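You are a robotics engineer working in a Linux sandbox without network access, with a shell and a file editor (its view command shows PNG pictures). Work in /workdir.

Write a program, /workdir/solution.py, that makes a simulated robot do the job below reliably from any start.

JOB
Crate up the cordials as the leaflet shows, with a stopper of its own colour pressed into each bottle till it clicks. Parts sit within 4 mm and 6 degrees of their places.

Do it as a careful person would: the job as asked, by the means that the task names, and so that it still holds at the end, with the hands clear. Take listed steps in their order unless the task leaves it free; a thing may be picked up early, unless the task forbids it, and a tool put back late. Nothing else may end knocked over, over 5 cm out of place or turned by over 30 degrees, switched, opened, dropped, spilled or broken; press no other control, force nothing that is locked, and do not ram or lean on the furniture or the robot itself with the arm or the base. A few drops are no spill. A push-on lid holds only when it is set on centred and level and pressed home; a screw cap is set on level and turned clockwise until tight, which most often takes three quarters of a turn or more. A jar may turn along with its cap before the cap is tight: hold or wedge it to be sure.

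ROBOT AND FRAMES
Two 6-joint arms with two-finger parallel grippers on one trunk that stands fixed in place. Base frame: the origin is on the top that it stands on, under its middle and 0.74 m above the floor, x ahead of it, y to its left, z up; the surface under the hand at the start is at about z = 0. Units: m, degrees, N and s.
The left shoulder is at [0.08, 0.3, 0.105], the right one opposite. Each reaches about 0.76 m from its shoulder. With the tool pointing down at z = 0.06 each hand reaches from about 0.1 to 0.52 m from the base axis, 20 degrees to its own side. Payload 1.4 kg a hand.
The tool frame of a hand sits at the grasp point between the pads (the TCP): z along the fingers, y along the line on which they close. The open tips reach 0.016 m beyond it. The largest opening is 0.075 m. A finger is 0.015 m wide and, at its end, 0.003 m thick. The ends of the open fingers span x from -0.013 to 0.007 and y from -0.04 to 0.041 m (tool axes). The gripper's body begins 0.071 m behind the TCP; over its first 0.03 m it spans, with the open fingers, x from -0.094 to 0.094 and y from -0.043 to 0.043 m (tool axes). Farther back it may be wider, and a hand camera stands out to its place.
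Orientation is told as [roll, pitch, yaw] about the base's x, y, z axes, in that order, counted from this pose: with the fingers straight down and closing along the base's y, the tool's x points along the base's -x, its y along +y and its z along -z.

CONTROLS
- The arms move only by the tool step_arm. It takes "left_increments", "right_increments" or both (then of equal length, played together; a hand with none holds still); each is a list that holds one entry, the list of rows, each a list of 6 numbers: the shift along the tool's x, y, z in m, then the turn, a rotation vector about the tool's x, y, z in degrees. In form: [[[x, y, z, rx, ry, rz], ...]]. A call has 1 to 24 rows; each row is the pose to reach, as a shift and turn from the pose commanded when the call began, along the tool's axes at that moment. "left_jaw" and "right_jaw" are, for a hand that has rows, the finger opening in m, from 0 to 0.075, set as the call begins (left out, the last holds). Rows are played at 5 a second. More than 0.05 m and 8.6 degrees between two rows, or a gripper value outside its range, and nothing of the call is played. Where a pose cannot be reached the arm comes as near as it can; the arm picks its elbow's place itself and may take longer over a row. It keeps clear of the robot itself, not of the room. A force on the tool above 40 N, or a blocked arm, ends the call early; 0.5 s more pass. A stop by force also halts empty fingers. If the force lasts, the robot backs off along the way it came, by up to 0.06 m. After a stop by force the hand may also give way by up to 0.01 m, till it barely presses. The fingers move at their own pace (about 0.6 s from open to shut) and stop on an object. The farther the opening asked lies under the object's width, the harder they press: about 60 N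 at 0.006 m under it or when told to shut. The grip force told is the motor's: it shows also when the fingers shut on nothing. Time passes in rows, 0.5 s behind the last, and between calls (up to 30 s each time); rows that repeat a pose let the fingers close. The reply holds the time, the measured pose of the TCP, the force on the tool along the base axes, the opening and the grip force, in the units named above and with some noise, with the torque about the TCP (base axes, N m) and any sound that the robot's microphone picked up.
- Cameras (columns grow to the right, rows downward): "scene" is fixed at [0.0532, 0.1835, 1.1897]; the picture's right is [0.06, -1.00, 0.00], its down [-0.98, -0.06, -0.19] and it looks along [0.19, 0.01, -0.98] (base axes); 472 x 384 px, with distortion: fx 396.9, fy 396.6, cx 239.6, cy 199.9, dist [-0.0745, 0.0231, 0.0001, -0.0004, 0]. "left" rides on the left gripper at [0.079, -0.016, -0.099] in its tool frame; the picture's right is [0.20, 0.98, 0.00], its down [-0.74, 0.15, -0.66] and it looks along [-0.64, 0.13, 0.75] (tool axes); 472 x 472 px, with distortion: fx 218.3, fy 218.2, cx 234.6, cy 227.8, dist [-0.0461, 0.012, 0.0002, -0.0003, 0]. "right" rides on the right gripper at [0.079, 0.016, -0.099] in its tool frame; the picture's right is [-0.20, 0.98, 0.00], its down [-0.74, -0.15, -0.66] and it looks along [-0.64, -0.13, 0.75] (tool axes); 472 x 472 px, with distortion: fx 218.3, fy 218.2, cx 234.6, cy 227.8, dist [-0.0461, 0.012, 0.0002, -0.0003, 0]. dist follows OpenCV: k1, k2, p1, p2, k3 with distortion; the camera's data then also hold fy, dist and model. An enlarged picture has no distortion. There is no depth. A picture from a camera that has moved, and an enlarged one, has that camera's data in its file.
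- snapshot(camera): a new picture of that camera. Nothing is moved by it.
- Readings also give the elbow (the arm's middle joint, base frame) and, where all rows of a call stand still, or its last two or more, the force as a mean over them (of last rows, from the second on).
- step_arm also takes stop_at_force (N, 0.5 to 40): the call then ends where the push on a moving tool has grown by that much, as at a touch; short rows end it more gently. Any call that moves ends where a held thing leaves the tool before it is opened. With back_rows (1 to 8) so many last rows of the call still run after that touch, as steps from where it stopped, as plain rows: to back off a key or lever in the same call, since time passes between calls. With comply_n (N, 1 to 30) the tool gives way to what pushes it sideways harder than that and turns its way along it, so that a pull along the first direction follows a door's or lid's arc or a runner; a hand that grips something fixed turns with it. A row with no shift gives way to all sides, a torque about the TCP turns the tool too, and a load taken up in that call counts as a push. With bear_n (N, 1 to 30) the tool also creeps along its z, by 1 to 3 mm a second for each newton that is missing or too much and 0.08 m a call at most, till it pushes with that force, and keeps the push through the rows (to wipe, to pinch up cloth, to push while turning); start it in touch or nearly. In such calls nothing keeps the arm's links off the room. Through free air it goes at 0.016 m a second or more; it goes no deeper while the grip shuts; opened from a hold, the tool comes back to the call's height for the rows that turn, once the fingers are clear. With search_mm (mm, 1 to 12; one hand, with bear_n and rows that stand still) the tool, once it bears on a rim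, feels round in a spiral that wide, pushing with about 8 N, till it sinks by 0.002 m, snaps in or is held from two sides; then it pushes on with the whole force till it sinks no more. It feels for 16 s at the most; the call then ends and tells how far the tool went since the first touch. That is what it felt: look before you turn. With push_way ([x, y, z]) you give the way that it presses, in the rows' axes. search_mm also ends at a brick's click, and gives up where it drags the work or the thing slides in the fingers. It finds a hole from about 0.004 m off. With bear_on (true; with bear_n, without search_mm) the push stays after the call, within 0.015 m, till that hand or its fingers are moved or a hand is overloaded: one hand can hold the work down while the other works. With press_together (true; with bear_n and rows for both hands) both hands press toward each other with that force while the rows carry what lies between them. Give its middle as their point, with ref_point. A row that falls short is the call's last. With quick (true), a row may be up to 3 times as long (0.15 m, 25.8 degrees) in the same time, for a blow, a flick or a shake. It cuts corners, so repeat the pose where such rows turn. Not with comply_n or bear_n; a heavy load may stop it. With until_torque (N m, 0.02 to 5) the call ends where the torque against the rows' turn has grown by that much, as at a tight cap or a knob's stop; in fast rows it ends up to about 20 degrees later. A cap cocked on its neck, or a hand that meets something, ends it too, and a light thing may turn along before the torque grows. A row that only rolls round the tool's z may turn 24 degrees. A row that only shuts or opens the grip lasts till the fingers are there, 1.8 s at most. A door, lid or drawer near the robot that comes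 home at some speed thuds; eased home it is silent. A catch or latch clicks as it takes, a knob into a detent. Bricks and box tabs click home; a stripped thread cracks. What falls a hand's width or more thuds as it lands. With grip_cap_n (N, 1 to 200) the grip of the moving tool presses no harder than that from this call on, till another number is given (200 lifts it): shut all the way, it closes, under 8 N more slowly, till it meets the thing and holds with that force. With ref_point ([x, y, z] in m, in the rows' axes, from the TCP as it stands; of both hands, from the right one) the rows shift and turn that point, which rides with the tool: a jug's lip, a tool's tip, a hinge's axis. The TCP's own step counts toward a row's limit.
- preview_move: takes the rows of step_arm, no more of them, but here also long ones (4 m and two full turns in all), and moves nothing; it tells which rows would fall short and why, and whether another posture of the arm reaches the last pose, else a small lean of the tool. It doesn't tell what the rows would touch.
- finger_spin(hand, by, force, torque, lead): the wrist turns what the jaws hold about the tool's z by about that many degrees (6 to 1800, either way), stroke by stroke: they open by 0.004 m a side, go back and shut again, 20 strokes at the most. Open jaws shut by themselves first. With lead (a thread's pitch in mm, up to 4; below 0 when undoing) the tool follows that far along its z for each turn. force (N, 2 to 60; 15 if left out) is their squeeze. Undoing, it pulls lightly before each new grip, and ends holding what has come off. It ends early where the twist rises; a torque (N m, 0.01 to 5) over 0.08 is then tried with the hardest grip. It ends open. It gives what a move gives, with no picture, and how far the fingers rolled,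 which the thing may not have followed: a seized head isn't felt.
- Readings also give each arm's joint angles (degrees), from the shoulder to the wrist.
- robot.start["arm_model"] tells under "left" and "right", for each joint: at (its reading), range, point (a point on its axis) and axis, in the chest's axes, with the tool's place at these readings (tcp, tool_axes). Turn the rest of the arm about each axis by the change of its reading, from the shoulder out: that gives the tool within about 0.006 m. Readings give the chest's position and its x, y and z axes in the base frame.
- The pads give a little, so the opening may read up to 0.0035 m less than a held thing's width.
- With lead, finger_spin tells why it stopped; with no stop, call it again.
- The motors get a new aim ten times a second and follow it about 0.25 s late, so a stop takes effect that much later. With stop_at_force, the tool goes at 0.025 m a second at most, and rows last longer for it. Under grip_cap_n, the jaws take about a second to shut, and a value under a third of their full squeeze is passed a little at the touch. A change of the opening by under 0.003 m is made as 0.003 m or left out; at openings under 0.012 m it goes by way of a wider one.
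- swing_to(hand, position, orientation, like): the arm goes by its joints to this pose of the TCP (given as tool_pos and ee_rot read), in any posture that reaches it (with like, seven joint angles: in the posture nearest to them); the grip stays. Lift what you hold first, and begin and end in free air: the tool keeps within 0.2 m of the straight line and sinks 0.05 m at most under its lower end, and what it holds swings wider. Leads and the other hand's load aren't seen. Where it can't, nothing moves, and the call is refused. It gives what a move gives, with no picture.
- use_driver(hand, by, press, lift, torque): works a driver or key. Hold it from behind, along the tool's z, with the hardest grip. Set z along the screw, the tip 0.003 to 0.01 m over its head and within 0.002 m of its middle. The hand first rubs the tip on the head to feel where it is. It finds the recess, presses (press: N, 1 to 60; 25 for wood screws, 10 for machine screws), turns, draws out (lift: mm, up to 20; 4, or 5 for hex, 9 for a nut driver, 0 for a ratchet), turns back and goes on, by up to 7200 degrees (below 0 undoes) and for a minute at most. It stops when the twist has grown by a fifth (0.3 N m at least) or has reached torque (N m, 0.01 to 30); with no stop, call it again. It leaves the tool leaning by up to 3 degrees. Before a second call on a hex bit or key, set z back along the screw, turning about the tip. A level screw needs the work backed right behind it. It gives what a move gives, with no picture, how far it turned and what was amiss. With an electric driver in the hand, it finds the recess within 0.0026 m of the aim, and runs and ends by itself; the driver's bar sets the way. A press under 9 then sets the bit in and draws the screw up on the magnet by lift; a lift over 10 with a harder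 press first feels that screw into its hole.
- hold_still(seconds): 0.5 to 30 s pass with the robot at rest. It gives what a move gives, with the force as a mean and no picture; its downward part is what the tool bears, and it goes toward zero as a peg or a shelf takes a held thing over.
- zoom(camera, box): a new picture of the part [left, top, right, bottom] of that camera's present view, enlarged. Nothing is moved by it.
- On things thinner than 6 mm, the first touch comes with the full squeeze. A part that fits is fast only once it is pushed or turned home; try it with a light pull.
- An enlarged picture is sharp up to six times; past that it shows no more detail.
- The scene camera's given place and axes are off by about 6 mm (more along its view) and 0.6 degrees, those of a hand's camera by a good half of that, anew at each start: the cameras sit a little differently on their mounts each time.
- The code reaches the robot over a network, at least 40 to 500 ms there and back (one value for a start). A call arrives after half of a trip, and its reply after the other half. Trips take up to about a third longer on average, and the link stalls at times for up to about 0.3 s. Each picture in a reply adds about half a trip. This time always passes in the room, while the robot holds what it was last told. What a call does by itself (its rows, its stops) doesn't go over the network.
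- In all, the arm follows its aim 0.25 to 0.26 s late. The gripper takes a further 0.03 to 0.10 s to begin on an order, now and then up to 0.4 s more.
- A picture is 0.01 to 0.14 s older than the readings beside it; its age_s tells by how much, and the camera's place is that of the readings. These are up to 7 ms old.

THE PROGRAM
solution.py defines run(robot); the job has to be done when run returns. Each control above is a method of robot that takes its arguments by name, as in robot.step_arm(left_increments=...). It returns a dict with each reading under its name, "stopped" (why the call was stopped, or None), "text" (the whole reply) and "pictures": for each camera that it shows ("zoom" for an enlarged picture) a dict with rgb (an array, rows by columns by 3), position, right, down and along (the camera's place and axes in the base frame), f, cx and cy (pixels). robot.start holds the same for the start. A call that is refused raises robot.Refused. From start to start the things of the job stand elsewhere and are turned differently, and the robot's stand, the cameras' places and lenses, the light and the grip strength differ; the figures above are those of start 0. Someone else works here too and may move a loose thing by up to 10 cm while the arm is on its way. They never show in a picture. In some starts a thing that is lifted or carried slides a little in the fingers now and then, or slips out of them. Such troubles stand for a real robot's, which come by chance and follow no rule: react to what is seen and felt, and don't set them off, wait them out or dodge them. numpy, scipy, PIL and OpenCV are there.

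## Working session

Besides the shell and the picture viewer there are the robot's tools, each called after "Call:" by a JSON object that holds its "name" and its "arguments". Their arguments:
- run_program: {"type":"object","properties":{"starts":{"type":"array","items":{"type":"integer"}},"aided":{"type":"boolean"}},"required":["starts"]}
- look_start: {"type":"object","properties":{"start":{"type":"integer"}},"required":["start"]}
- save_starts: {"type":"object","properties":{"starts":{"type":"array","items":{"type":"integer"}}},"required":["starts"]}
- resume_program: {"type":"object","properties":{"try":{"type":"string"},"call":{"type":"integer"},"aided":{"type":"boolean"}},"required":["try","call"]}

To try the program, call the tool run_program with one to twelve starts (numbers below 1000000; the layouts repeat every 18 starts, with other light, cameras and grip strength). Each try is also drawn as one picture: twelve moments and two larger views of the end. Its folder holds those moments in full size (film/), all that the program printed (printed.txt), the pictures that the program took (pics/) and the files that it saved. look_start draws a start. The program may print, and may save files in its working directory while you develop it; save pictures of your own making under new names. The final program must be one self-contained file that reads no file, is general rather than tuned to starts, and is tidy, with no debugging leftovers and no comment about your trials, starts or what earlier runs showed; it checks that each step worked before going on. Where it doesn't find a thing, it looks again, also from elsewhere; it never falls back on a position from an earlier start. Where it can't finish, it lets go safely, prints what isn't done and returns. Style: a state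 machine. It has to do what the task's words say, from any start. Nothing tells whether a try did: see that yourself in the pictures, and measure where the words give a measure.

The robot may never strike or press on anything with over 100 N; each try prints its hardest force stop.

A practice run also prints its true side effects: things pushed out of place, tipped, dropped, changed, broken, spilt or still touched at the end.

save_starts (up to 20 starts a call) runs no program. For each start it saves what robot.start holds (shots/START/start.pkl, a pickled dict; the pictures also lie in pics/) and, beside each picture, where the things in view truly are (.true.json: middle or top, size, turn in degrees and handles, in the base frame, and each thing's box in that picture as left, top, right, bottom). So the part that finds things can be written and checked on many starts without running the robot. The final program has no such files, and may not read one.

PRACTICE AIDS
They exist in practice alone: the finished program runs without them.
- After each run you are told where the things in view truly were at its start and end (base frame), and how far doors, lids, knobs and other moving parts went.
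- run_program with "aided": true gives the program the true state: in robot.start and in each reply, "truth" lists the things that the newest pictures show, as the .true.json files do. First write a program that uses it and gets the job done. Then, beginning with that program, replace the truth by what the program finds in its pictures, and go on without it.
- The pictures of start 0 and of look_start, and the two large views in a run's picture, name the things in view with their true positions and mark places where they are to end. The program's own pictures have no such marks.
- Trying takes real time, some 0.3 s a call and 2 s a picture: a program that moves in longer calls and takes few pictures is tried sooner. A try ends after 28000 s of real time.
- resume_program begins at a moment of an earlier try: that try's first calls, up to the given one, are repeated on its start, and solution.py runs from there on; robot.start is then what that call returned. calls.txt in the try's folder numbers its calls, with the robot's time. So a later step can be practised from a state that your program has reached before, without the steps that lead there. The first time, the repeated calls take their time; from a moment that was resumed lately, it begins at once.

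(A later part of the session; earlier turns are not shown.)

```bash
cd /workdir && cat src/job.py
```

```text
from plan import *

# ---------------------------------------------------------------- the job


class Place(Spot):
    """Where a part belongs, and the part once it is there."""

    def __init__(self, kind, flavour, local, bearer, entries):
        super().__init__(local, bearer, entries)
        self.kind, self.flavour, self.thing, self.reseats = kind, flavour, None, 0
        self.name = f"{flavour} {kind}" if flavour else kind

    def seats(self, thing):
        """Whether a thing is seen to sit in this place."""
        T, leeway = inv(self.pose) @ thing.pose, 1 + 0.3 * self.reseats
        shift = apply(T, UP * thing.shape.height / 2) - UP * thing.shape.height / 2
        return norm(shift[:2]) < 0.004 * leeway and shift[2] < 0.003 * leeway and tilt_of(T) < 5 * DEG


class Job:
    """The state machine: each state does one step, checks it, and returns the next state."""
    MOST_TROUBLES, MOST_LEGS = 9, 80
    MOST_PUSH = {"long divider": 9, "short divider": 9, "bottle": 5, "stopper": 5}
    SNAP_PUSH = 36

    def __init__(self, robot):
        self.rig = Rig(robot)
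        self.survey, self.pilot = Survey(self.rig), Pilot(self.rig)
        self.lookout = Lookout(self.rig, self.pilot, self.survey)
        self.crate, self.crate_home = self.survey.crate, None
        self.stages, self.leg, self.legs, self.troubles = [], None, 0, 0

    def run(self):
        state = self.prepare
        while state:
            try:
                state = state()
            except Trouble as trouble:
                print(f"Trouble: {trouble}.")
                self.troubles += 1
                state = self.recover if self.troubles < self.MOST_TROUBLES else self.give_up

    # -- getting to know the table

    def prepare(self):
        for arm in self.rig.arms.values():
            self.pilot.rise(arm)
        return self.search

    def search(self):
        crate_sought = not self.crate.found
        self.lookout.hunt()
        if crate_sought and self.crate.found:
            self.crate_home = self.crate.pose
            self.stages = self.stages or self.lay_out()
        missing = [thing.name for thing in self.survey.missing() if thing.kind != "stopper"]
        if missing:
            raise Trouble("not found: " + ", ".join(missing))
        if self.leg and self.leg.arm.load:
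            Planner(self.rig, self.leg.thing).redirect(self.leg, [self.leg.target])
            self.post_other_arm(self.leg.arm.joints)
            return self.carry
        return self.choose

    def lay_out(self):
        """The places in the leaflet's order. The row that is farther from the nearer arm is the back row."""
        crate = self.crate
        foot = min((arm.foot.value[:3, 3] for arm in self.rig.arms.values()), key=lambda p: norm(p - crate.middle))
        far_x, far_y = np.where(apply(inv(crate.pose), foot)[:2] > 0, -1, 1)
        wall, slot = Crate.height - Crate.floor, Divider.height - Divider.slot_end
        stages = [[Place("long divider", None, pose(UP * Crate.floor), crate, (wall,))],
                  [Place("short divider", None, flat_pose(side * Crate.row, 0, np.pi / 2, Crate.floor), crate,
                         (Divider.height, wall, slot)) for side in (far_x, -far_x)]]
        for row in (far_y, -far_y):
            stages.append([Place("bottle", ("apple", "rhubarb", "plum")[k * row],
                                 pose((k * Crate.pitch, row * Crate.row, Crate.floor)), crate, (Divider.height, wall))
                           for k in (far_x, 0, -far_x)])
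        return stages + [[Place("stopper", cell.flavour, pose(UP * 0.1505), None, (Stopper.plug,))
                          for cell in stages[2] + stages[3]]]

    def places(self):
        return [place for stage in self.stages for place in stage]

    # -- choosing the next move

    def candidates(self, place):
        """The parts that may go into a place: one that is there already, else all of its kind that are left."""
        used = [other.thing for other in self.places()]
        things = [thing for thing in self.rig.known() if thing.name == place.name and thing not in used]
        return [thing for thing in things if norm((thing.pose - place.pose)[:3, 3]) < 0.025] or things

    def best_legs(self, place):
        """Legs for this place and for the next one of its kind, with the parts shared out in the cheapest way."""
        places = [place] + [other for other in self.places() if other.name == place.name and other is not place and not other.thing]
        planners = [Planner(self.rig, thing) for thing in self.candidates(place)]
        legs = [[planner.first_leg(goal) for goal in places[:len(planners)]] for planner in planners]
        choices = [[row[0]] + other[1:] for row, other in zip(legs, legs[::-1])]
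        return min(choices, key=lambda choice: (choice[0] is None, sum(leg.price if leg else 30 for leg in choice)), default=[None])

    def packed_bottles(self):
        """Stand-ins for the bottles as they will be in the crate."""
        return [(Bottle(cell.flavour), cell.pose) for cell in self.stages[2] + self.stages[3]]

    def hemmed_stoppers(self):
        """The stoppers beside the crate, with the price of taking each now and once the bottles are in."""
        for stopper in self.survey.stoppers:
            if stopper.known and stopper.bearer is None and norm(stopper.middle - self.crate.middle) < 0.2:
                planners = Planner(self.rig, stopper), Planner(self.rig, stopper, self.packed_bottles())
                yield stopper, *(min(planner.table(spot_of(stopper)).min(), 30) for planner in planners)

    def rescue_leg(self):
        """A leg that takes a stopper out into the open, before the bottles would bar the way to it."""
        for stopper, now, later in self.hemmed_stoppers():
            if later > now + 4:
                planner, packed = Planner(self.rig, stopper), Planner(self.rig, stopper, self.packed_bottles())
                spots = planner.free_spots(12, stopper.shape.rests[:1])
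                spots.sort(key=lambda spot: spot.price + packed.table(spot).min() + planner.table(spot).min())
                return next(filter(None, map(planner.first_leg, spots[:3])), None)
        return None

    def crate_leg(self):
        """A short pull on the crate that brings the dividers' places and the stoppers within easy reach."""
        crate, now = self.crate, self.crate.pose
        places = {place.name: place for place in self.stages[0] + self.stages[1] if not place.thing}.values()

        def price(T):
            crate.place.value = T
            prices = [leg.price if leg else 30 for place in places for leg in self.best_legs(place)]
            prices += [min(early + 4, later) for _, early, later in self.hemmed_stoppers()]
            crate.place.value = now
            return sum(max(price - 3, 0) for price in prices)

        least, best, planner = price(now) - 2.5, None, Planner(self.rig, crate)
        shifts = np.r_[np.zeros((1, 3)), circle(0.037, 0, np.radians([180, 135, -135, 90, -90, 0])),
                       circle(0.024, 0, np.radians([0, 90, 180, 270]))]
        for T in [pose(shift) @ self.crate_home @ turn(2, yaw * DEG) for yaw in (0, 12, -12, 23, -23) for shift in shifts]:
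            way = [now @ twist(untwist(inv(now) @ T) * share) for share in (0.35, 0.7, 1)]
            if least > 0 and min(map(planner.room, way)) > min(0.012, planner.room(now) - 0.002):
                cost = price(T)
                leg = planner.first_leg(Spot(T)) if cost < least else None
                if leg and cost + max(leg.price - 4, 0) < least:
                    least, best = cost + max(leg.price - 4, 0) - 0.3, leg
        return best

    def choose(self):
        for cell, mouth in zip(self.stages[2] + self.stages[3], self.stages[4]):
            mouth.bearer = cell.thing
        wanting = next(filter(None, ([place for place in stage if not place.thing] for stage in self.stages)), None)
        self.leg, self.legs = None, self.legs + 1
        if not wanting:
            return self.inspect
        if self.legs > self.MOST_LEGS:
            return self.give_up
        if "divider" in wanting[0].kind:
            self.leg = self.crate_leg()
        if wanting[0].kind != "stopper":
            self.leg = self.leg or self.rescue_leg()
        for place in wanting:
            self.leg = self.leg or self.best_legs(place)[0]
        if not self.leg:
            for thing in self.candidates(wanting[0]):
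                if thing.bearer is None:
                    self.survey.lose(thing)
            raise Trouble(f"no way to bring a {wanting[0].name} to its place")
        return self.approach

    # -- taking a thing

    def taking_pose(self, height=0.0):
        return lifted(self.leg.thing.pose @ self.leg.taking @ self.leg.hold.tool, height)

    def setting_pose(self, height=0.0):
        leg = self.leg
        tool = inv(leg.thing.place.value) if leg.arm.load else leg.hold.tool
        return lifted(leg.target.pose @ leg.setting @ tool, height)

    def target_points(self):
        target, reach = self.leg.target, 0.02 if self.leg.thing.kind == "stopper" else 0.04
        return apply(target.pose, corners((-reach, reach), (-reach, reach), target.rise + np.array([-reach, reach]) / 2))

    def post_other_arm(self, *postures):
        """Has the other arm watch the target, clear of these postures and of the way on from the last of them."""
        leg, arm = self.leg, self.leg.arm
        goal = arm.posture_for(self.setting_pose(leg.target.rise))
        busy = np.r_[postures, np.linspace(postures[-1], goal, 5)]
        self.lookout.stand_by(self.rig.other(arm), busy, self.target_points(), sample_points(leg.thing))

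    def approach(self):
        leg, arm = self.leg, self.leg.arm
        hover = arm.posture_for(self.taking_pose(HOVER))
        over = self.pilot.overhead(arm, hover)
        self.post_other_arm(arm.joints, over, hover)
        self.pilot.fly(arm, over, leg.hold.opening)
        if not self.lookout.all_in_place(("scene", arm.hand)):
            return self.search
        if self.has_moved():
            return self.choose
        self.pilot.go(arm, hover)
        return self.reach

    def has_moved(self):
        """Whether the thing is no longer as the leg was planned for."""
        change = untwist(inv(self.leg.planned) @ self.leg.thing.pose)
        return norm(change[:3]) > 0.012 or norm(change[3:]) > 12 * DEG

    def reach(self):
        """From just above the thing, makes sure of it and puts the fingers round it."""
        arm, thing = self.leg.arm, self.leg.thing
        if sum(self.lookout.look([thing], (arm.hand, "scene"), thorough=True)[thing]) <= 0:
            self.survey.lose(thing.root)
            raise Trouble(f"the {thing.name} is not where it was")
        if self.has_moved():
            return self.choose
        arm.settle(self.taking_pose(HOVER), tolerance=0.002)
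        arm.glide(self.taking_pose(), 0.008)
        if sum(self.lookout.look([thing], (arm.hand,))[thing]) < 0 or norm(arm.miss(self.taking_pose(), UP * 0)) > 0.015:
            raise Trouble(f"the {thing.name} is not between the fingers")
        arm.settle(self.taking_pose(), tolerance=0.001)
        if norm(arm.miss(self.taking_pose(), UP * 0)) > 0.006:
            raise Trouble(f"the fingers do not get round the {thing.name}")
        return self.grasp

    def grasp(self):
        arm, thing, hold = self.leg.arm, self.leg.thing, self.leg.hold
        pads = pose(apply(inv(hold.tool), hold.point))
        off = untwist(inv(arm.pose @ pads) @ self.taking_pose() @ pads) * [1, 0, 1, 0, 1, 0]
        arm.grip(0.0)
        if abs(arm.jaw - hold.width + 0.001) > min(0.005, 0.45 * hold.width):
            raise Trouble(f"the fingers did not close on the {thing.name}")
        thing.put(arm.pose @ pads @ twist(off) @ inv(pads) @ inv(hold.tool),
                  spread([0.0015, 0.0003, 0.0015], np.radians([0.7, 2, 0.7])), arm, arm.pose @ pads)
        arm.load, arm.held_width, self.rig.heard = thing, arm.jaw, ""
        return self.draw if thing is self.crate else self.lift

    def draw(self):
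        """Draws the crate over the table."""
        arm, rim = self.leg.arm, apply(self.crate.place.value, corners((-0.09, 0.09), (0,), (Crate.height,)))
        for _ in range(3):
            arm.glide(self.setting_pose(), 0.006)
            self.lookout.look([self.crate], (arm.hand, "scene"))
            if norm(arm.miss(self.setting_pose(), rim)).max() < 0.004:
                break
        self.leg.target = Spot(flat_pose(*self.crate.pose[:2, 3], yaw_of(self.crate.pose)))
        return self.release

    def lift(self):
        """Lifts the held thing clear of the spot that it is at, and checks how it is held."""
        leg, arm, thing = self.leg, self.leg.arm, self.leg.thing
        spot = min((leg.source, leg.target), key=lambda spot: norm((spot.pose - thing.pose)[:2, 3]))
        lack = (spot.pose - thing.pose)[2, 3] + spot.rise + 0.006
        arm.glide(lifted(arm.pose, np.clip(lack, 0.002, 0.1)), 0.008, push=0, learn=0)
        if sum(self.lookout.look([thing], (arm.hand, "scene"))[thing]) < 0:
            raise Trouble(f"the {thing.name} is not seen in the fingers")
        return self.carry if self.lookout.all_in_place(("scene",)) and self.crate.found else self.search

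    # -- setting a thing down

    def carry(self):
        leg, arm = self.leg, self.leg.arm
        planner, shape = Planner(self.rig, leg.thing), leg.thing.shape
        if leg.failures < 3:
            planner.redirect(leg, [leg.target])
        else:
            planner.redirect(leg, [leg.source] + planner.free_spots(24, shape.rests[:2]))
        postures = self.pilot.space(arm).solve(self.setting_pose(leg.target.rise + np.array([0.012, 0.006, 0])))
        self.pilot.go(arm, postures[np.isnan(postures[:, 0]).argmin()])
        return self.align

    def key_points(self):
        """The points of the held thing that have to be in line, in the tool's frame."""
        half = getattr(self.leg.thing.shape, "half", 0.0)
        return apply(self.leg.thing.place.value, [(-half, 0, 0), (half, 0, 0)])

    def height(self):
        """How far the held thing is above its target."""
        return self.leg.arm.miss(self.setting_pose(), self.key_points())[:, 2].mean()

    def align(self):
        """Measures the held thing against its target, and corrects till it is right above it."""
        leg, arm, bearer = self.leg, self.leg.arm, self.leg.target.bearer
        if not self.lookout.all_in_place(("scene",) if bearer else ("scene", arm.hand)):
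            return self.search
        for _ in range(4):
            X = np.r_[sample_points(leg.thing), self.target_points()]
            verdicts = self.lookout.look([leg.thing] + [bearer] * bool(bearer), (arm.hand, OTHER[arm.hand], "scene"), X)
            if bearer and sum(verdicts[bearer]) + sum(verdicts[bearer.root]) < 0:
                self.survey.lose(bearer.root)
                return self.search
            miss = arm.miss(self.setting_pose(leg.target.rise), self.key_points())
            if norm(miss[:, :2]).max() > 0.025:
                raise Trouble(f"the {leg.thing.name} is far off its target")
            arm.settle(self.setting_pose(leg.target.rise), self.key_points())
            if norm(miss).max() < 0.003:
                break
        return self.lower

    def lower(self):
        """Lowers the held thing step by step. Where it is held up, it is by turns pushed a little and aimed anew."""
        leg, arm, points = self.leg, self.leg.arm, self.key_points()
        wanted = lowest = self.height()
        tries, aside = 0, np.eye(4)
        for _ in range(45):
            height, off = self.height(), norm(arm.miss(aside @ self.setting_pose(), points)[:, :2].mean(0))
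            lowest, tries = (height, 0) if height < lowest - 0.005 else (lowest, tries)
            if tries > 6 or height < -0.008:
                break
            if height - wanted < 0.005:
                wanted = min(wanted, height + 0.002)
                entry = max(entry for entry in (*leg.target.entries, 0.0, -1.0) if entry - 0.004 < wanted)
                wanted = max(wanted - 0.024, min(entry + 0.003, wanted - 0.005)) if entry >= 0 else wanted - 0.005
                arm.glide(aside @ self.setting_pose(wanted), 0.006, learn=0.5 * (wanted > leg.target.entries[0]), push=0)
            elif height < 0.007:
                arm.glide(self.setting_pose(height - 0.002), learn=0, push=5)
                return self.press if leg.target.in_neck and leg.finishes else self.release
            elif arm.push == 0 and off < 0.0025:
                wanted = height - 0.007
                arm.glide(aside @ self.setting_pose(wanted), 0.006, learn=0, push=min(1 + 1.5 * tries, self.MOST_PUSH[leg.thing.kind]))
            else:
                wanted, tries = height + 0.005, tries + 1
                aside = pose(circle(0.002 * (tries > 1), 0, np.array([2.4 * tries]))[0])
                arm.glide(aside @ self.setting_pose(wanted), learn=0, push=0)
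                arm.settle(aside @ self.setting_pose(wanted), points, 0.001)
                wanted = self.height()
        raise Trouble(f"the {leg.thing.name} does not go into its place")

    def press(self):
        """Presses a stopper harder and harder till it snaps in."""
        arm, T = self.leg.arm, self.setting_pose(self.height())
        try:
            for push in np.arange(8, self.SNAP_PUSH + 1, 2.0):
                if not self.rig.heard:
                    arm.glide(T, learn=0, push=push)
        except Trouble:
            if arm.lost_load:
                raise
        return self.release

    def release(self):
        leg, arm, thing = self.leg, self.leg.arm, self.leg.thing
        arm.let_go(leg.hold.opening)
        thing.bearer = leg.target.bearer
        self.survey.suppose(thing, leg.target.pose @ leg.setting, 0.6)
        arm.glide(lifted(arm.pose, HOVER), 0.01, learn=0)
        return self.verify

    def verify(self):
        arm, thing, target = self.leg.arm, self.leg.thing, self.leg.target
        if sum(self.lookout.look([thing], (arm.hand, OTHER[arm.hand], "scene"), thorough=True)[thing]) < 0:
            self.survey.lose(thing)
            raise Trouble(f"the {thing.name} is not seen where it was set down")
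        if isinstance(target, Place) and self.leg.finishes:
            if thing.kind == "stopper" and not self.rig.heard:
                raise Trouble(f"the {thing.name} did not click")
            if thing.kind != "stopper" and not target.seats(thing):
                target.reseats += 1
                raise Trouble(f"the {thing.name} does not sit right")
            target.thing, self.troubles = thing, 0
        return self.choose

    # -- when a step has failed

    def recover(self):
        """Goes on with what is still held, else frees the hand."""
        leg = self.leg
        if leg is None:
            return self.search
        arm, leg.failures = leg.arm, leg.failures + 1
        if arm.load and not arm.lost_load and arm.load is not self.crate:
            return self.lift
        dropped = arm.load
        if dropped:
            self.survey.lose(dropped)
        arm.let_go(max(leg.hold.opening, arm.jaw))
        self.pilot.climb(arm)
        if dropped:
            return self.trace
        return self.search if self.survey.missing() else self.choose

    def trace(self):
        """Looks whether what has slipped out came down on the leg's target or source."""
        leg, thing = self.leg, self.leg.thing
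        for spot, turned in ((leg.target, leg.setting), (leg.source, leg.taking)):
            if spot.bearer:
                thing.bearer = spot.bearer
                self.survey.suppose(thing, spot.pose @ turned, 1)
                if sum(self.lookout.look([thing], CAMERAS)[thing]) > 0:
                    return self.choose
                thing.bearer, thing.found = None, False
        return self.search

    # -- the end

    def withdraw(self):
        for arm in self.rig.arms.values():
            self.pilot.fly(arm, HOME + np.eye(6)[0] * SIDE[arm.hand] * 15 * DEG)

    def inspect(self):
        self.withdraw()
        verdicts = self.lookout.look([place.thing for place in self.places()], CAMERAS)
        for place in self.places():
            if sum(verdicts[place.thing]) < 0:
                place.thing = None
        return self.report

    def give_up(self):
        """Sets down what is held right where it is, and takes the hands away."""
        try:
            for arm in self.rig.arms.values():
                wanted = arm.pose
                while arm.load and not arm.lost_load and (arm.pose - wanted)[2, 3] < 0.007:
                    wanted = lifted(wanted, -0.005)
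                    arm.glide(wanted, learn=0, push=0)
                if arm.load:
                    self.survey.lose(arm.load)
                    arm.let_go(self.leg.hold.opening)
                    self.pilot.rise(arm)
            self.withdraw()
        except Trouble as trouble:
            print(f"Trouble: {trouble}.")
        return self.report

    def report(self):
        undone = [place.name for place in self.places() if not place.thing] if self.stages else ["everything"]
        print("Not done: " + ", ".join(undone) + "." if undone else "The crate is packed and all bottles are stoppered.")


def run(robot):
    Job(robot).run()
```

```bash
cd /workdir && cat src/plan.py
```

```text
from look import *

# ---------------------------------------------------------------- choosing how to move a thing

HOVER = 0.035


class Hold:
    """A way to hold a thing: a point of it, which lies so far down the pads, and the lean of the tool against it."""

    def __init__(self, point, depth, lean, width, gap, price=0.0, heading=0):
        self.point, self.width, self.opening = np.array(point, float), width, min(width + 2 * gap, 0.075)
        self.tool = tool_pose(point, heading * DEG, lean * DEG) @ pose((-PAD_MIDDLE, 0, -depth))
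        self.price, self.presses = price + (min(abs(lean), 60) / 45) ** 2, abs(lean) < 46


def holds_for(thing):
    """The holds of a thing, and the turns about its own z that leave it the same."""
    shape, leans = thing.shape, (-40, -25, -12, 0, 10, 20, 28, 36, 44, 52, 60)
    if isinstance(shape, Crate):
        walls = [((0, s * 0.061, 0.074), 0.008, 0) for s in (-1, 1)]
        walls += [((s * 0.0915, y, 0.074), 0.01, 90) for s in (-1, 1) for y in (-0.028, 0.028)]
        return [Hold(point, -0.002, lean, width, 0.01, 0, heading + flip)
                for point, width, heading in walls for flip in (0, 180) for lean in leans], np.zeros(1)
    if isinstance(shape, Divider):
        places = (0, -0.058, 0.058) if shape.half > 0.07 else (-0.022, 0.022, -0.034, 0.034)
        return [Hold((x, 0, shape.height - down), 0, lean, 0.004, 0.009, 12 * abs(x))
                for x in places for down in (0.006, 0.02) for lean in leans], np.array([0, np.pi])
    if isinstance(shape, Bottle):
        holds = [Hold((0, 0, 0.153), 0, lean, 0.028, 0.014) for lean in leans + (70, 80)]
        holds += [Hold((0, 0, 0.085), 0.002, lean, 0.052, 0.012, 1) for lean in (-75, 55, 64, 73, 90, 105, 120)]
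    else:
        holds = []
        for lean in leans + (-55, -70, -90, -110, 70, 80, 90, 102, 115, 128, 145, 180, -135):
            drop = (0.007 * np.cos(lean * DEG) + (FINGER_SIDES - PAD_MIDDLE) * np.sin(lean * DEG)).max()
            height = shape.plug + 0.0005 + drop if abs(lean) <= 60 else 0.022
            holds.append(Hold((0, 0, height), FINGER_END - 0.007, lean, 0.03, 0.011))
    return holds, np.arange(36) * np.pi / 18


class Spot:
    """A pose for a thing, counted from what bears it there. On its way down the thing meets guides at the entries."""

    def __init__(self, local, bearer=None, entries=(0.014,), price=0.0):
        self.local, self.bearer, self.entries, self.price = local, bearer, entries, price
        self.rise = entries[0] + 0.006

    @property
    def pose(self):
        return self.bearer.pose @ self.local if self.bearer else self.local

    @property
    def in_neck(self):
        return self.bearer is not None and self.bearer.kind == "bottle"


def spot_of(thing):
    """The spot where a thing is now."""
    in_crate = thing.bearer is not None and thing.bearer.kind == "crate"
    return Spot(thing.place.value, thing.bearer, (Divider.height if in_crate else 0.015,))


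class Leg:
    """One arm takes a thing from one spot to another. At each, the hold is turned about the thing's z."""

    def __init__(self, thing, way, source, target, turns, price):
        self.thing, (self.arm, self.hold), self.source, self.target = thing, way, source, target
        self.taking, self.setting, self.price = *turn(2, turns), price
        self.planned, self.failures = source.pose, 0

    @property
    def finishes(self):
        """A stopper that is held at a steep lean is only set in. It is pressed in a second leg."""
        return not self.target.in_neck or self.hold.presses or self.source.in_neck


class Planner:
    """Finds the cheapest chain of legs that brings a thing to its goal, by way of free spots on the table."""
    LEG_PRICE = 3.0

    def __init__(self, rig, thing, to_come=()):
        self.rig, self.thing = rig, thing
        self.holds, self.spins = holds_for(thing)
        self.others = [other for other in rig.known() if not other.rides_on(thing)]
        self.spaces = {arm: Space(arm, self.others, rig.fixed_balls(arm), rig.FAR_X) for arm in rig.arms.values()}
        for space in self.spaces.values():
            space.obstacles += to_come

    @cached_property
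    def ways(self):
        return [(arm, hold) for arm in self.spaces for hold in self.holds if self.fits(arm, hold)]

    def fits(self, arm, hold):
        """Whether the hand, but for its fingers, keeps off the thing that it holds, and all of it off what rides on that."""
        balls = moved_balls(self.thing.pose @ hold.tool, hand_balls(arm.hand, hold.opening))
        palm = balls[:len(PALM_BALLS) + len(CAMERA_BALLS)]
        return all(part.gap(palm if part is self.thing else balls) > 0.003
                   for part in self.rig.known() if part.rides_on(self.thing))

    def prices(self, arm, hold, spot):
        """The price of having the tool at a spot, for each turn of the hold about the thing."""
        space, tools = self.spaces[arm], spot.pose @ turn(2, self.spins) @ hold.tool
        again = self.LEG_PRICE * (1 + (self.thing.bearer is spot.bearer)) * (spot.in_neck and not hold.presses)
        Q = space.solve(lifted(tools[:, None], np.array([0, 0.3, 1]) * max(spot.rise, HOVER)))
        prices, ok = np.full(len(tools), np.inf), ~np.isnan(Q).any((1, 2))
        if ok.any():
            Q = Q[ok]
            room = space.clearance(Q.reshape(-1, 6), hand_balls(arm.hand, hold.opening)).reshape(-1, 3).min(1)
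            strain = (np.maximum(1 - space.slack(Q).min(1) / (12 * DEG), 0) ** 2
                      + np.maximum(1 - stretch(Q).min(1) / (35 * DEG), 0) ** 2)
            awkward = 0.5 * Q[:, 0, 4] ** 2 + 0.1 * Q[:, 0, 5] ** 2
            prices[ok] = np.where(room > 0.001, 4 * np.maximum(1 - room / 0.014, 0) ** 2 + 4 * strain + awkward, np.inf)
        return prices + again

    def table(self, spot):
        """Prices for each way of holding (rows) and each turn (columns)."""
        return np.array([self.prices(*way, spot) for way in self.ways])

    def room(self, T):
        """How near the thing would come to any other at this pose."""
        balls = moved_balls(T, self.thing.shape.balls)
        return min(other.gap(balls) for other in self.others)

    def free_spots(self, count, rests):
        """Spots on the table with room about them."""
        rng, spots = self.rig.rng, []
        for _ in range(40 * count if rests else 0):
            T = flat_pose(rng.uniform(0.14, 0.52), rng.uniform(-0.5, 0.5), rng.uniform(-np.pi, np.pi))
            T = T @ rests[len(spots) % len(rests)]
            room = self.room(T)
            inside = any(other.kind in ("crate", "rack") and norm((other.pose - T)[:2, 3]) < 0.1 for other in self.others)
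            if room > 0.025 and not inside:
                spots.append(Spot(T, price=self.LEG_PRICE + 2 * max(1 - room / 0.07, 0)))
            if len(spots) == count:
                break
        return spots

    def first_leg(self, goal):
        """The first leg of the cheapest chain, or None. Its price is that of the whole chain."""
        source, spots, tables = spot_of(self.thing), [goal], [self.table(goal)]
        if np.isinf(tables[0]).all():
            return None
        start, own = self.table(source), np.array([hold.price for _, hold in self.ways])
        rests = self.thing.shape.rests[:2 if source.pose[2, 2] < 0.9 else 1]
        for batch in range(5):
            least = np.array([table.min(1) for table in tables])
            onward = np.r_[0, np.full(len(spots) - 1, np.inf)]
            for _ in range(3):
                by_way = (least + onward[:, None]).min(0) + own
                onward[1:] = (least + by_way).min(1)[1:] + [spot.price for spot in spots[1:]]
            totals = start.min(1) + own + least + onward[:, None]
            if totals.min() < 5 + 3 * batch or not rests or np.isinf(start).all():
                break
            more = self.free_spots(12, rests)
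            spots, tables = spots + more, tables + [self.table(spot) for spot in more]
        if np.isinf(totals.min()):
            return None
        k, way = np.unravel_index(totals.argmin(), totals.shape)
        turns = self.spins[[start[way].argmin(), tables[k][way].argmin()]]
        return Leg(self.thing, self.ways[way], source, spots[k], turns, totals.min())

    def redirect(self, leg, spots):
        """Aims a leg at the cheapest of these spots, for the thing as it truly lies in the fingers."""
        hold = copy(leg.hold)
        hold.tool = inv(self.thing.place.value)
        prices = np.array([self.prices(leg.arm, hold, spot) + spot.price for spot in spots])
        if np.isinf(prices).all():
            raise Trouble(f"the {self.thing.name} can't be set down as it is held")
        k, spin = np.unravel_index(prices.argmin(), prices.shape)
        leg.target, leg.setting = spots[k], turn(2, self.spins[spin])
```

```bash
cd /workdir && cat src/look.py
```

```text
from survey import *

# ---------------------------------------------------------------- getting about and looking

HOME = np.radians([0, -15, -25, -15, 0, 0])
ABOVE_BOTTLES, ABOVE_ALL = 0.2, 0.29


def sample_points(thing):
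    """A few points spread over a thing's outside."""
    corners = np.concatenate([solid.corners for solid in thing.shape.solids])
    return apply(thing.pose, corners[::max(len(corners) // 12, 1)])


class Pilot:
    """Takes the arms from place to place through free air."""

    def __init__(self, rig):
        self.rig = rig

    def space(self, arm, floor=0.0, robot_balls=None):
        things = [thing for thing in self.rig.known() if not (arm.load and thing.rides_on(arm.load))]
        robot_balls = np.r_[STAND_BALLS, self.rig.other(arm).balls()] if robot_balls is None else robot_balls
        return Space(arm, things, robot_balls, self.rig.FAR_X, floor)

    def ascent(self, arm, q, height):
        """Postures from q straight up, the tool leaning out as far as it must, till the hand is above a height."""
        space, T, path, extra = self.space(arm), forward(arm.foot.value, q), [q], 0.0
        while (arm_balls(link_frames(space.foot, path[-1]), arm.on_tool())[BASE_COUNT:] @ [0, 0, 1, -1]).min() < height:
            T, leans = lifted(T, 0.02), extra + np.arange(0, 14) * DEG
            Q = space.solve(pose(T[:3, 3]) @ turn(2, q[0]) @ turn(1, -leans) @ turn(2, -q[0]) @ pose(R=T[:3, :3]))
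            if np.isnan(Q).all():
                break
            k = np.isnan(Q[:, 0]).argmin()
            extra = leans[k]
            path.append(Q[k])

    def rise(self, arm):
        """Lifts a hand clear of all that may stand on the table, before any of it is known."""
        path = self.ascent(arm, arm.joints, ABOVE_ALL)
        if len(path) > 1:
            arm.follow(path, 0.02)

    def overhead(self, arm, q):
        """A posture over q that is clear of the bottles, as far as there is room."""
        path = self.ascent(arm, q, ABOVE_BOTTLES)
        room = self.space(arm).clearance(path, arm.on_tool())
        return path[np.flatnonzero(room >= min(room[0], 0.02))[-1]]

    def route(self, arm, q, jaw=None, floor=0.0):
        upright = arm.load.place.value[:3, :3] @ arm.load.pose[2, :3] if arm.load and self.keeps_level(arm, q) else None
        for margin in (0.025, 0.014):
            router = Router(self.space(arm, floor), arm.on_tool(jaw or 0.0), self.rig.rng, upright, margin)
            path = router.route(arm.joints, q, 60 if margin > 0.02 else 300)
            if path is not None:
                return path
        return None

    @staticmethod
    def keeps_level(arm, q):
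        """Whether what the arm holds is to stay as it is against the vertical."""
        return forward(arm.foot.value, q)[2, :3] @ arm.pose[2, :3] > np.cos(12 * DEG)

    def go(self, arm, q, jaw=None):
        path, other = self.route(arm, q, jaw), self.rig.other(arm)
        if path is None and other.load is None:
            aside = self.route(other, HOME + np.eye(6)[0] * SIDE[other.hand] * 50 * DEG)
            if aside is not None:
                other.follow(aside)
                path = self.route(arm, q, jaw)
        if path is None:
            raise Trouble(f"the {arm.hand} arm finds no free way")
        arm.follow(path, 0.025 if arm.load else 0.04, jaw)

    def climb(self, arm):
        """Takes an empty hand straight up over the bottles, as far as there is room."""
        path = self.ascent(arm, arm.joints, ABOVE_BOTTLES)
        room = self.space(arm).clearance(path, arm.on_tool())
        path = path[:(room < min(room[0], 0.008) - 0.001).argmax() or None]
        if len(path) > 1:
            arm.follow(path, 0.04)

    def fly(self, arm, q, jaw=None):
        self.climb(arm)
        self.go(arm, q, jaw)


class Lookout:
    """Puts the cameras where they see what matters, and holds the belief against their pictures."""

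    def __init__(self, rig, pilot, survey):
        self.rig, self.pilot, self.survey = rig, pilot, survey
        self.fixes = dict.fromkeys(HANDS, 0)

    def high_postures(self, arm, floor, count, robot_balls=None):
        """Free postures at random."""
        Q = self.rig.rng.uniform(np.radians([-115, -60, -55, -100, -50, -80]), np.radians([115, 70, 45, -8, 50, 80]), (count, 6))
        Q[:, 0] = Q[:, 0] * 0.85 - 15 * DEG * SIDE[arm.hand]
        Q[:, 3] = np.clip(self.rig.rng.uniform(-75, 25, count) * DEG - Q[:, 1] - Q[:, 2], -120 * DEG, -8 * DEG)
        space = self.pilot.space(arm, floor, robot_balls)
        return Q[(space.slack(Q) > 0) & (space.clearance(Q, hand_balls(arm.hand, 0.075)) >= space.NEAR)]

    def shade(self, arm, Q, X):
        """For each posture: which points the arm would hide from the scene camera."""
        balls = arm_balls(link_frames(arm.foot.value, Q), PALM_BALLS[::3] + [0, 0, 0, 0.025])
        return np.array([behind_balls(self.rig.scene.value[:3, 3], X, b) for b in balls])

    def sight(self, arm, Q, X, balls):
        """For each posture: how near its camera would see each point, as one over the distance."""
        lens, own = self.rig.lenses[arm.hand], moved_balls(inv(arm.mount.value), finger_balls(0.075)[::2] * [1, 1, 1, 1.5])
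        cameras, seen = forward(arm.foot.value, Q) @ arm.mount.value, []
        for C, Y in zip(cameras, apply(inv(cameras), X)):
            ok = (Y[:, 2] > 0.12) & lens.shows(lens.project(Y), 25)
            if ok.any():
                ok[ok] = ~behind_balls(np.zeros(3), Y[ok], own) & ~behind_balls(C[:3, 3], X[ok], balls)
            seen.append(ok / np.maximum(norm(Y), 0.25))
        return np.array(seen)

    def uncover(self, arm):
        """Moves an arm to where it hides the least from the scene camera."""
        grid = np.meshgrid(range(-120, 121, 15), (-45, -30, -15, 0), (-40, -20, 0, 20))
        swivel, shoulder, elbow = (angles.ravel() * DEG for angles in grid)
        Q = np.c_[swivel, shoulder, elbow, np.clip(-60 * DEG - shoulder - elbow, -2, -0.15), np.zeros((len(swivel), 2))]
        Q = Q[self.pilot.space(arm, ABOVE_ALL - 0.02).clearance(Q, arm.on_tool()) > 0.025]
        if len(Q):
            hides = self.shade(arm, Q, TABLE_POINTS) @ self.survey.chances / self.survey.chances.sum()
            routes = (self.pilot.route(arm, q, floor=self.floor) for q in Q[np.argsort(hides + 0.01 * travel(Q - arm.joints))[:4]])
            path = next((path for path in routes if path is not None), None)
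            if path is not None:
                arm.follow(path, 0.04)

    @property
    def floor(self):
        """The height over which no thing can be in the way that has not been found."""
        return (ABOVE_BOTTLES if self.survey.leaflet.found else ABOVE_ALL - 0.02) - 0.02

    def tour(self, arm, count):
        """Looks at the table from postures that are unlike each other, which also tells the errors of the arm."""
        rig, survey = self.rig, self.survey
        Q = self.high_postures(arm, self.floor + 0.02, 4000)
        apart, balls = np.full(len(Q), 1.0), rig.other(arm).balls()
        for _ in range(count if len(Q) else 0):
            things = [thing for thing in rig.known() if thing.kind not in ("leaflet", "rack")]
            X, weights = [thing.middle for thing in things], [1 + 4 * (thing in survey.unproven) for thing in things]
            if survey.missing():
                X += list(TABLE_POINTS[rig.rng.choice(len(TABLE_POINTS), 30, p=survey.chances / survey.chances.sum())])
                weights += [0.5 if self.fixes[arm.hand] < 3 else 2] * 30
            worth = self.sight(arm, Q, np.array(X), balls) @ weights
            k = np.argmax(np.sqrt(worth / (worth.max() + 1e-9)) * apart - 0.05 * travel(Q - arm.joints))
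            apart = np.minimum(apart, norm((Q - Q[k]) * [0.8, 0.8, 0.8, 0.8, 1, 0.7]))
            path = self.pilot.route(arm, Q[k], floor=self.floor)
            if path is not None:
                arm.follow(path, 0.04)
                paints = self.watch(rig.picture(arm.hand), arm.hand)
                if paints and survey.missing():
                    survey.search(paints)

    def hunt(self):
        """Looks for all that is missing, with the scene camera and with those of the free hands."""
        survey, arms = self.survey, [arm for arm in self.rig.arms.values() if not arm.load]
        sought = set(survey.missing())
        for attempt in range(5):
            if attempt == 3:
                survey.refuted.clear()
            for step in (self.pilot.climb, self.uncover):
                for arm in arms:
                    step(arm)
            survey.search(self.watch(survey.whole_scene(), "scene"))
            for arm in arms:
                if self.fixes[arm.hand] < 5 or survey.missing() or survey.unproven and attempt:
                    self.tour(arm, 3 if self.fixes[arm.hand] >= 5 else 7)
            for thing in survey.loose():
                if thing.found and thing in sought and survey.likenesses(thing):
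                    self.check(thing)
                if thing.flavour and thing in survey.unproven and attempt == 1:
                    survey.lose(thing)
            sought = set(survey.missing())
            if not sought and min(self.fixes.values()) >= 5 and (attempt or not survey.unproven.intersection(survey.loose())):
                return

    def stand_by(self, arm, busy, X, also):
        """Posts an arm clear of the other one's busy postures, with its camera on the points X."""
        other = self.rig.other(arm)
        balls = arm_balls(link_frames(other.foot.value, busy), PALM_BALLS[::3] + [0, 0, 0, 0.025])
        Q = self.high_postures(arm, ABOVE_BOTTLES - 0.02, 2500, STAND_BALLS)
        if self.pilot.space(arm, ABOVE_BOTTLES - 0.04, STAND_BALLS).clearance(arm.joints[None], arm.on_tool())[0] > 0.015:
            Q = np.r_[[arm.joints], Q]
        if not len(Q):
            raise Trouble(f"the {arm.hand} arm finds no room")
        own = arm_balls(link_frames(arm.foot.value, Q), hand_balls(arm.hand, 0.075)[::4])[:, FIXED_COUNT:]
        gaps = np.min([ball_gaps(own, posed).min(1) for posed in balls], 0) + 0.015 * (travel(Q - arm.joints) < 0.001)
        Q = Q[gaps >= min(0.075, gaps.max() - 0.008)]
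        rays = unit(X.mean(0) - (forward(arm.foot.value, Q) @ arm.mount.value)[:, :3, 3])
        across = norm(np.cross(rays, unit(X.mean(0) - self.rig.scene.value[:3, 3])))
        worth = np.sqrt(self.sight(arm, Q, X, balls[-1]).mean(1) / 3) * (0.4 + 0.6 * across) * (rays[:, 2] < -0.2)
        Q, worth = Q[worth >= np.sort(worth)[-80:][0]], worth[worth >= np.sort(worth)[-80:][0]]
        worth -= self.shade(arm, Q, X).mean(1) + 0.3 * self.shade(arm, Q, also).mean(1)
        q = Q[np.argmax(worth + 0.15 * (travel(Q - arm.joints) < 0.001))]
        if travel(q - arm.joints) > 0.001:
            self.pilot.fly(arm, q, 0.075)

    def verdict(self, thing, outlines, paints):
        """Whether a view bears a thing's pose out (1), gainsays it (-1) or can't tell (0)."""
        def judged(value, low, high):
            return int(value > high) - int(value < low)

        parts, votes = [thing] if thing.flavour else self.survey.family(thing), 0
        for part in parts:
            if part.flavour:
                seen, match = paints.agreement(part, self.rig.known(), self.rig.balls())
                samples = len(outlines[part].edge) if part in outlines else 0
                edges = np.clip(3 * (outlines[part].support - 0.3), -0.4, 0.6) if samples > 25 else 0
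                if seen > 0.25:
                    votes += judged(match + edges, -0.2, 0.2)
                elif part is thing and samples > 40:
                    votes += judged(edges, -0.35, 0.1)
        wood = np.concatenate([outlines[part].trust for part in parts if part in outlines and not part.flavour] + [[]])
        return int(np.sign(votes + (2 * judged(wood.mean(), 0.3, 0.45) if len(wood) > 15 else 0)))

    def watch(self, view, camera):
        """Holds the loose things against a wide view. Returns its paints, unless the camera could not be placed."""
        rig, survey, saved = self.rig, self.survey, self.rig.belief.save()
        outlines, paints = rig.fit(view), Paints(view, rig)
        verdicts = {thing: self.verdict(thing, outlines, paints) for thing in survey.loose() if thing.found}
        if camera in HANDS and sum(verdicts.values()) < (2 if self.fixes[camera] < 3 else 0):
            rig.belief.restore(saved)
            paints = None
            if self.fixes[camera] < 5:
                return None
        elif camera in HANDS:
            self.fixes[camera] += 1
            survey.unproven -= {thing for thing, verdict in verdicts.items() if verdict > 0}
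        for thing, verdict in verdicts.items():
            if verdict < 0:
                self.check(thing)
        return paints

    def check(self, thing):
        """Takes a closer look at a loose thing, and loses it where that does not bear it out."""
        verdicts = self.look([thing], [name for name in CAMERAS if self.fixes.get(name, 1)], thorough=True)[thing]
        if min(verdicts, default=0) < 0 and sum(verdicts) < (thing in self.survey.unproven):
            self.survey.lose(thing)

    def all_in_place(self, cameras):
        """Whether the loose things still are where they were."""
        missing = len(self.survey.missing())
        for name in cameras:
            self.watch(self.rig.picture(name), name)
        return len(self.survey.missing()) == missing

    def close_views(self, things, cameras, X):
        rig, views = self.rig, []
        for name in cameras:
            lens = rig.lenses[name]
            ahead = X[apply(inv(lens.camera()[0]), X)[:, 2] > 0.03]
            shown = [len(Outline(lens, part, rig.known(), rig.balls()).edge) for thing in things for part in self.survey.family(thing)]
            if len(ahead) and max(shown) >= 6:
                views.append(rig.picture_of(name, (ahead[:, None] + corners(*[(-0.014, 0.014)] * 3)).reshape(-1, 3)))
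        return views

    def better_pose(self, thing, views, fits, thorough):
        """A pose, beyond the doubt that there was, which the views bear out clearly better; or None."""
        def merit(trust):
            return (trust - 0.25).sum()

        trust = np.concatenate([o.trust for outlines in fits for t, o in outlines.items() if t.rides_on(thing)] + [[0]])
        guesses = [(T, 0.3) for T in self.survey.likenesses(thing)] if thorough else []
        if thing.bearer in self.rig.arms.values() and trust.mean() < (0.5 if thing.flavour else 0.66):
            guesses += [(thing.pose, scale) for scale in (1, 1.5, 2, 3)]
        elif trust.mean() < 0.6:
            guesses += [(thing.pose, 1)]
        trials = [self.survey.trial(thing, T, scale, views) for T, scale in guesses]
        best, T = max(trials, key=lambda trial: merit(trial[0]), default=(trust, None))
        return T if merit(best) > max(1.2 * merit(trust), 0) + 3 else None

    def look(self, things, cameras, X=None, thorough=False):
        """Fits the belief to enlarged pictures of some things. Returns the verdicts on each and on what bears it."""
        rig, X = self.rig, np.concatenate([sample_points(thing) for thing in things]) if X is None else X
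        views = self.close_views(things, cameras, X)
        things = list(dict.fromkeys([thing.root for thing in things] + things))
        for thing in things:
            thing.loosen(0.15)
        saved, fits = rig.belief.save(), [rig.fit(view) for view in views]
        for thing in things:
            T = self.better_pose(thing, views, fits, thorough)
            if T is not None:
                T = inv(thing.bearer.pose) @ T if thing.bearer else T
                rig.belief.restore(saved)
                self.survey.suppose(thing, thing.bearer.pose @ T if thing.bearer else T, 0.5)
                saved, fits = rig.belief.save(), [rig.fit(view) for view in views]
        paints = [Paints(view, rig) for view in views]
        return {thing: [self.verdict(thing, *shown) for shown in zip(fits, paints)] for thing in things}
```

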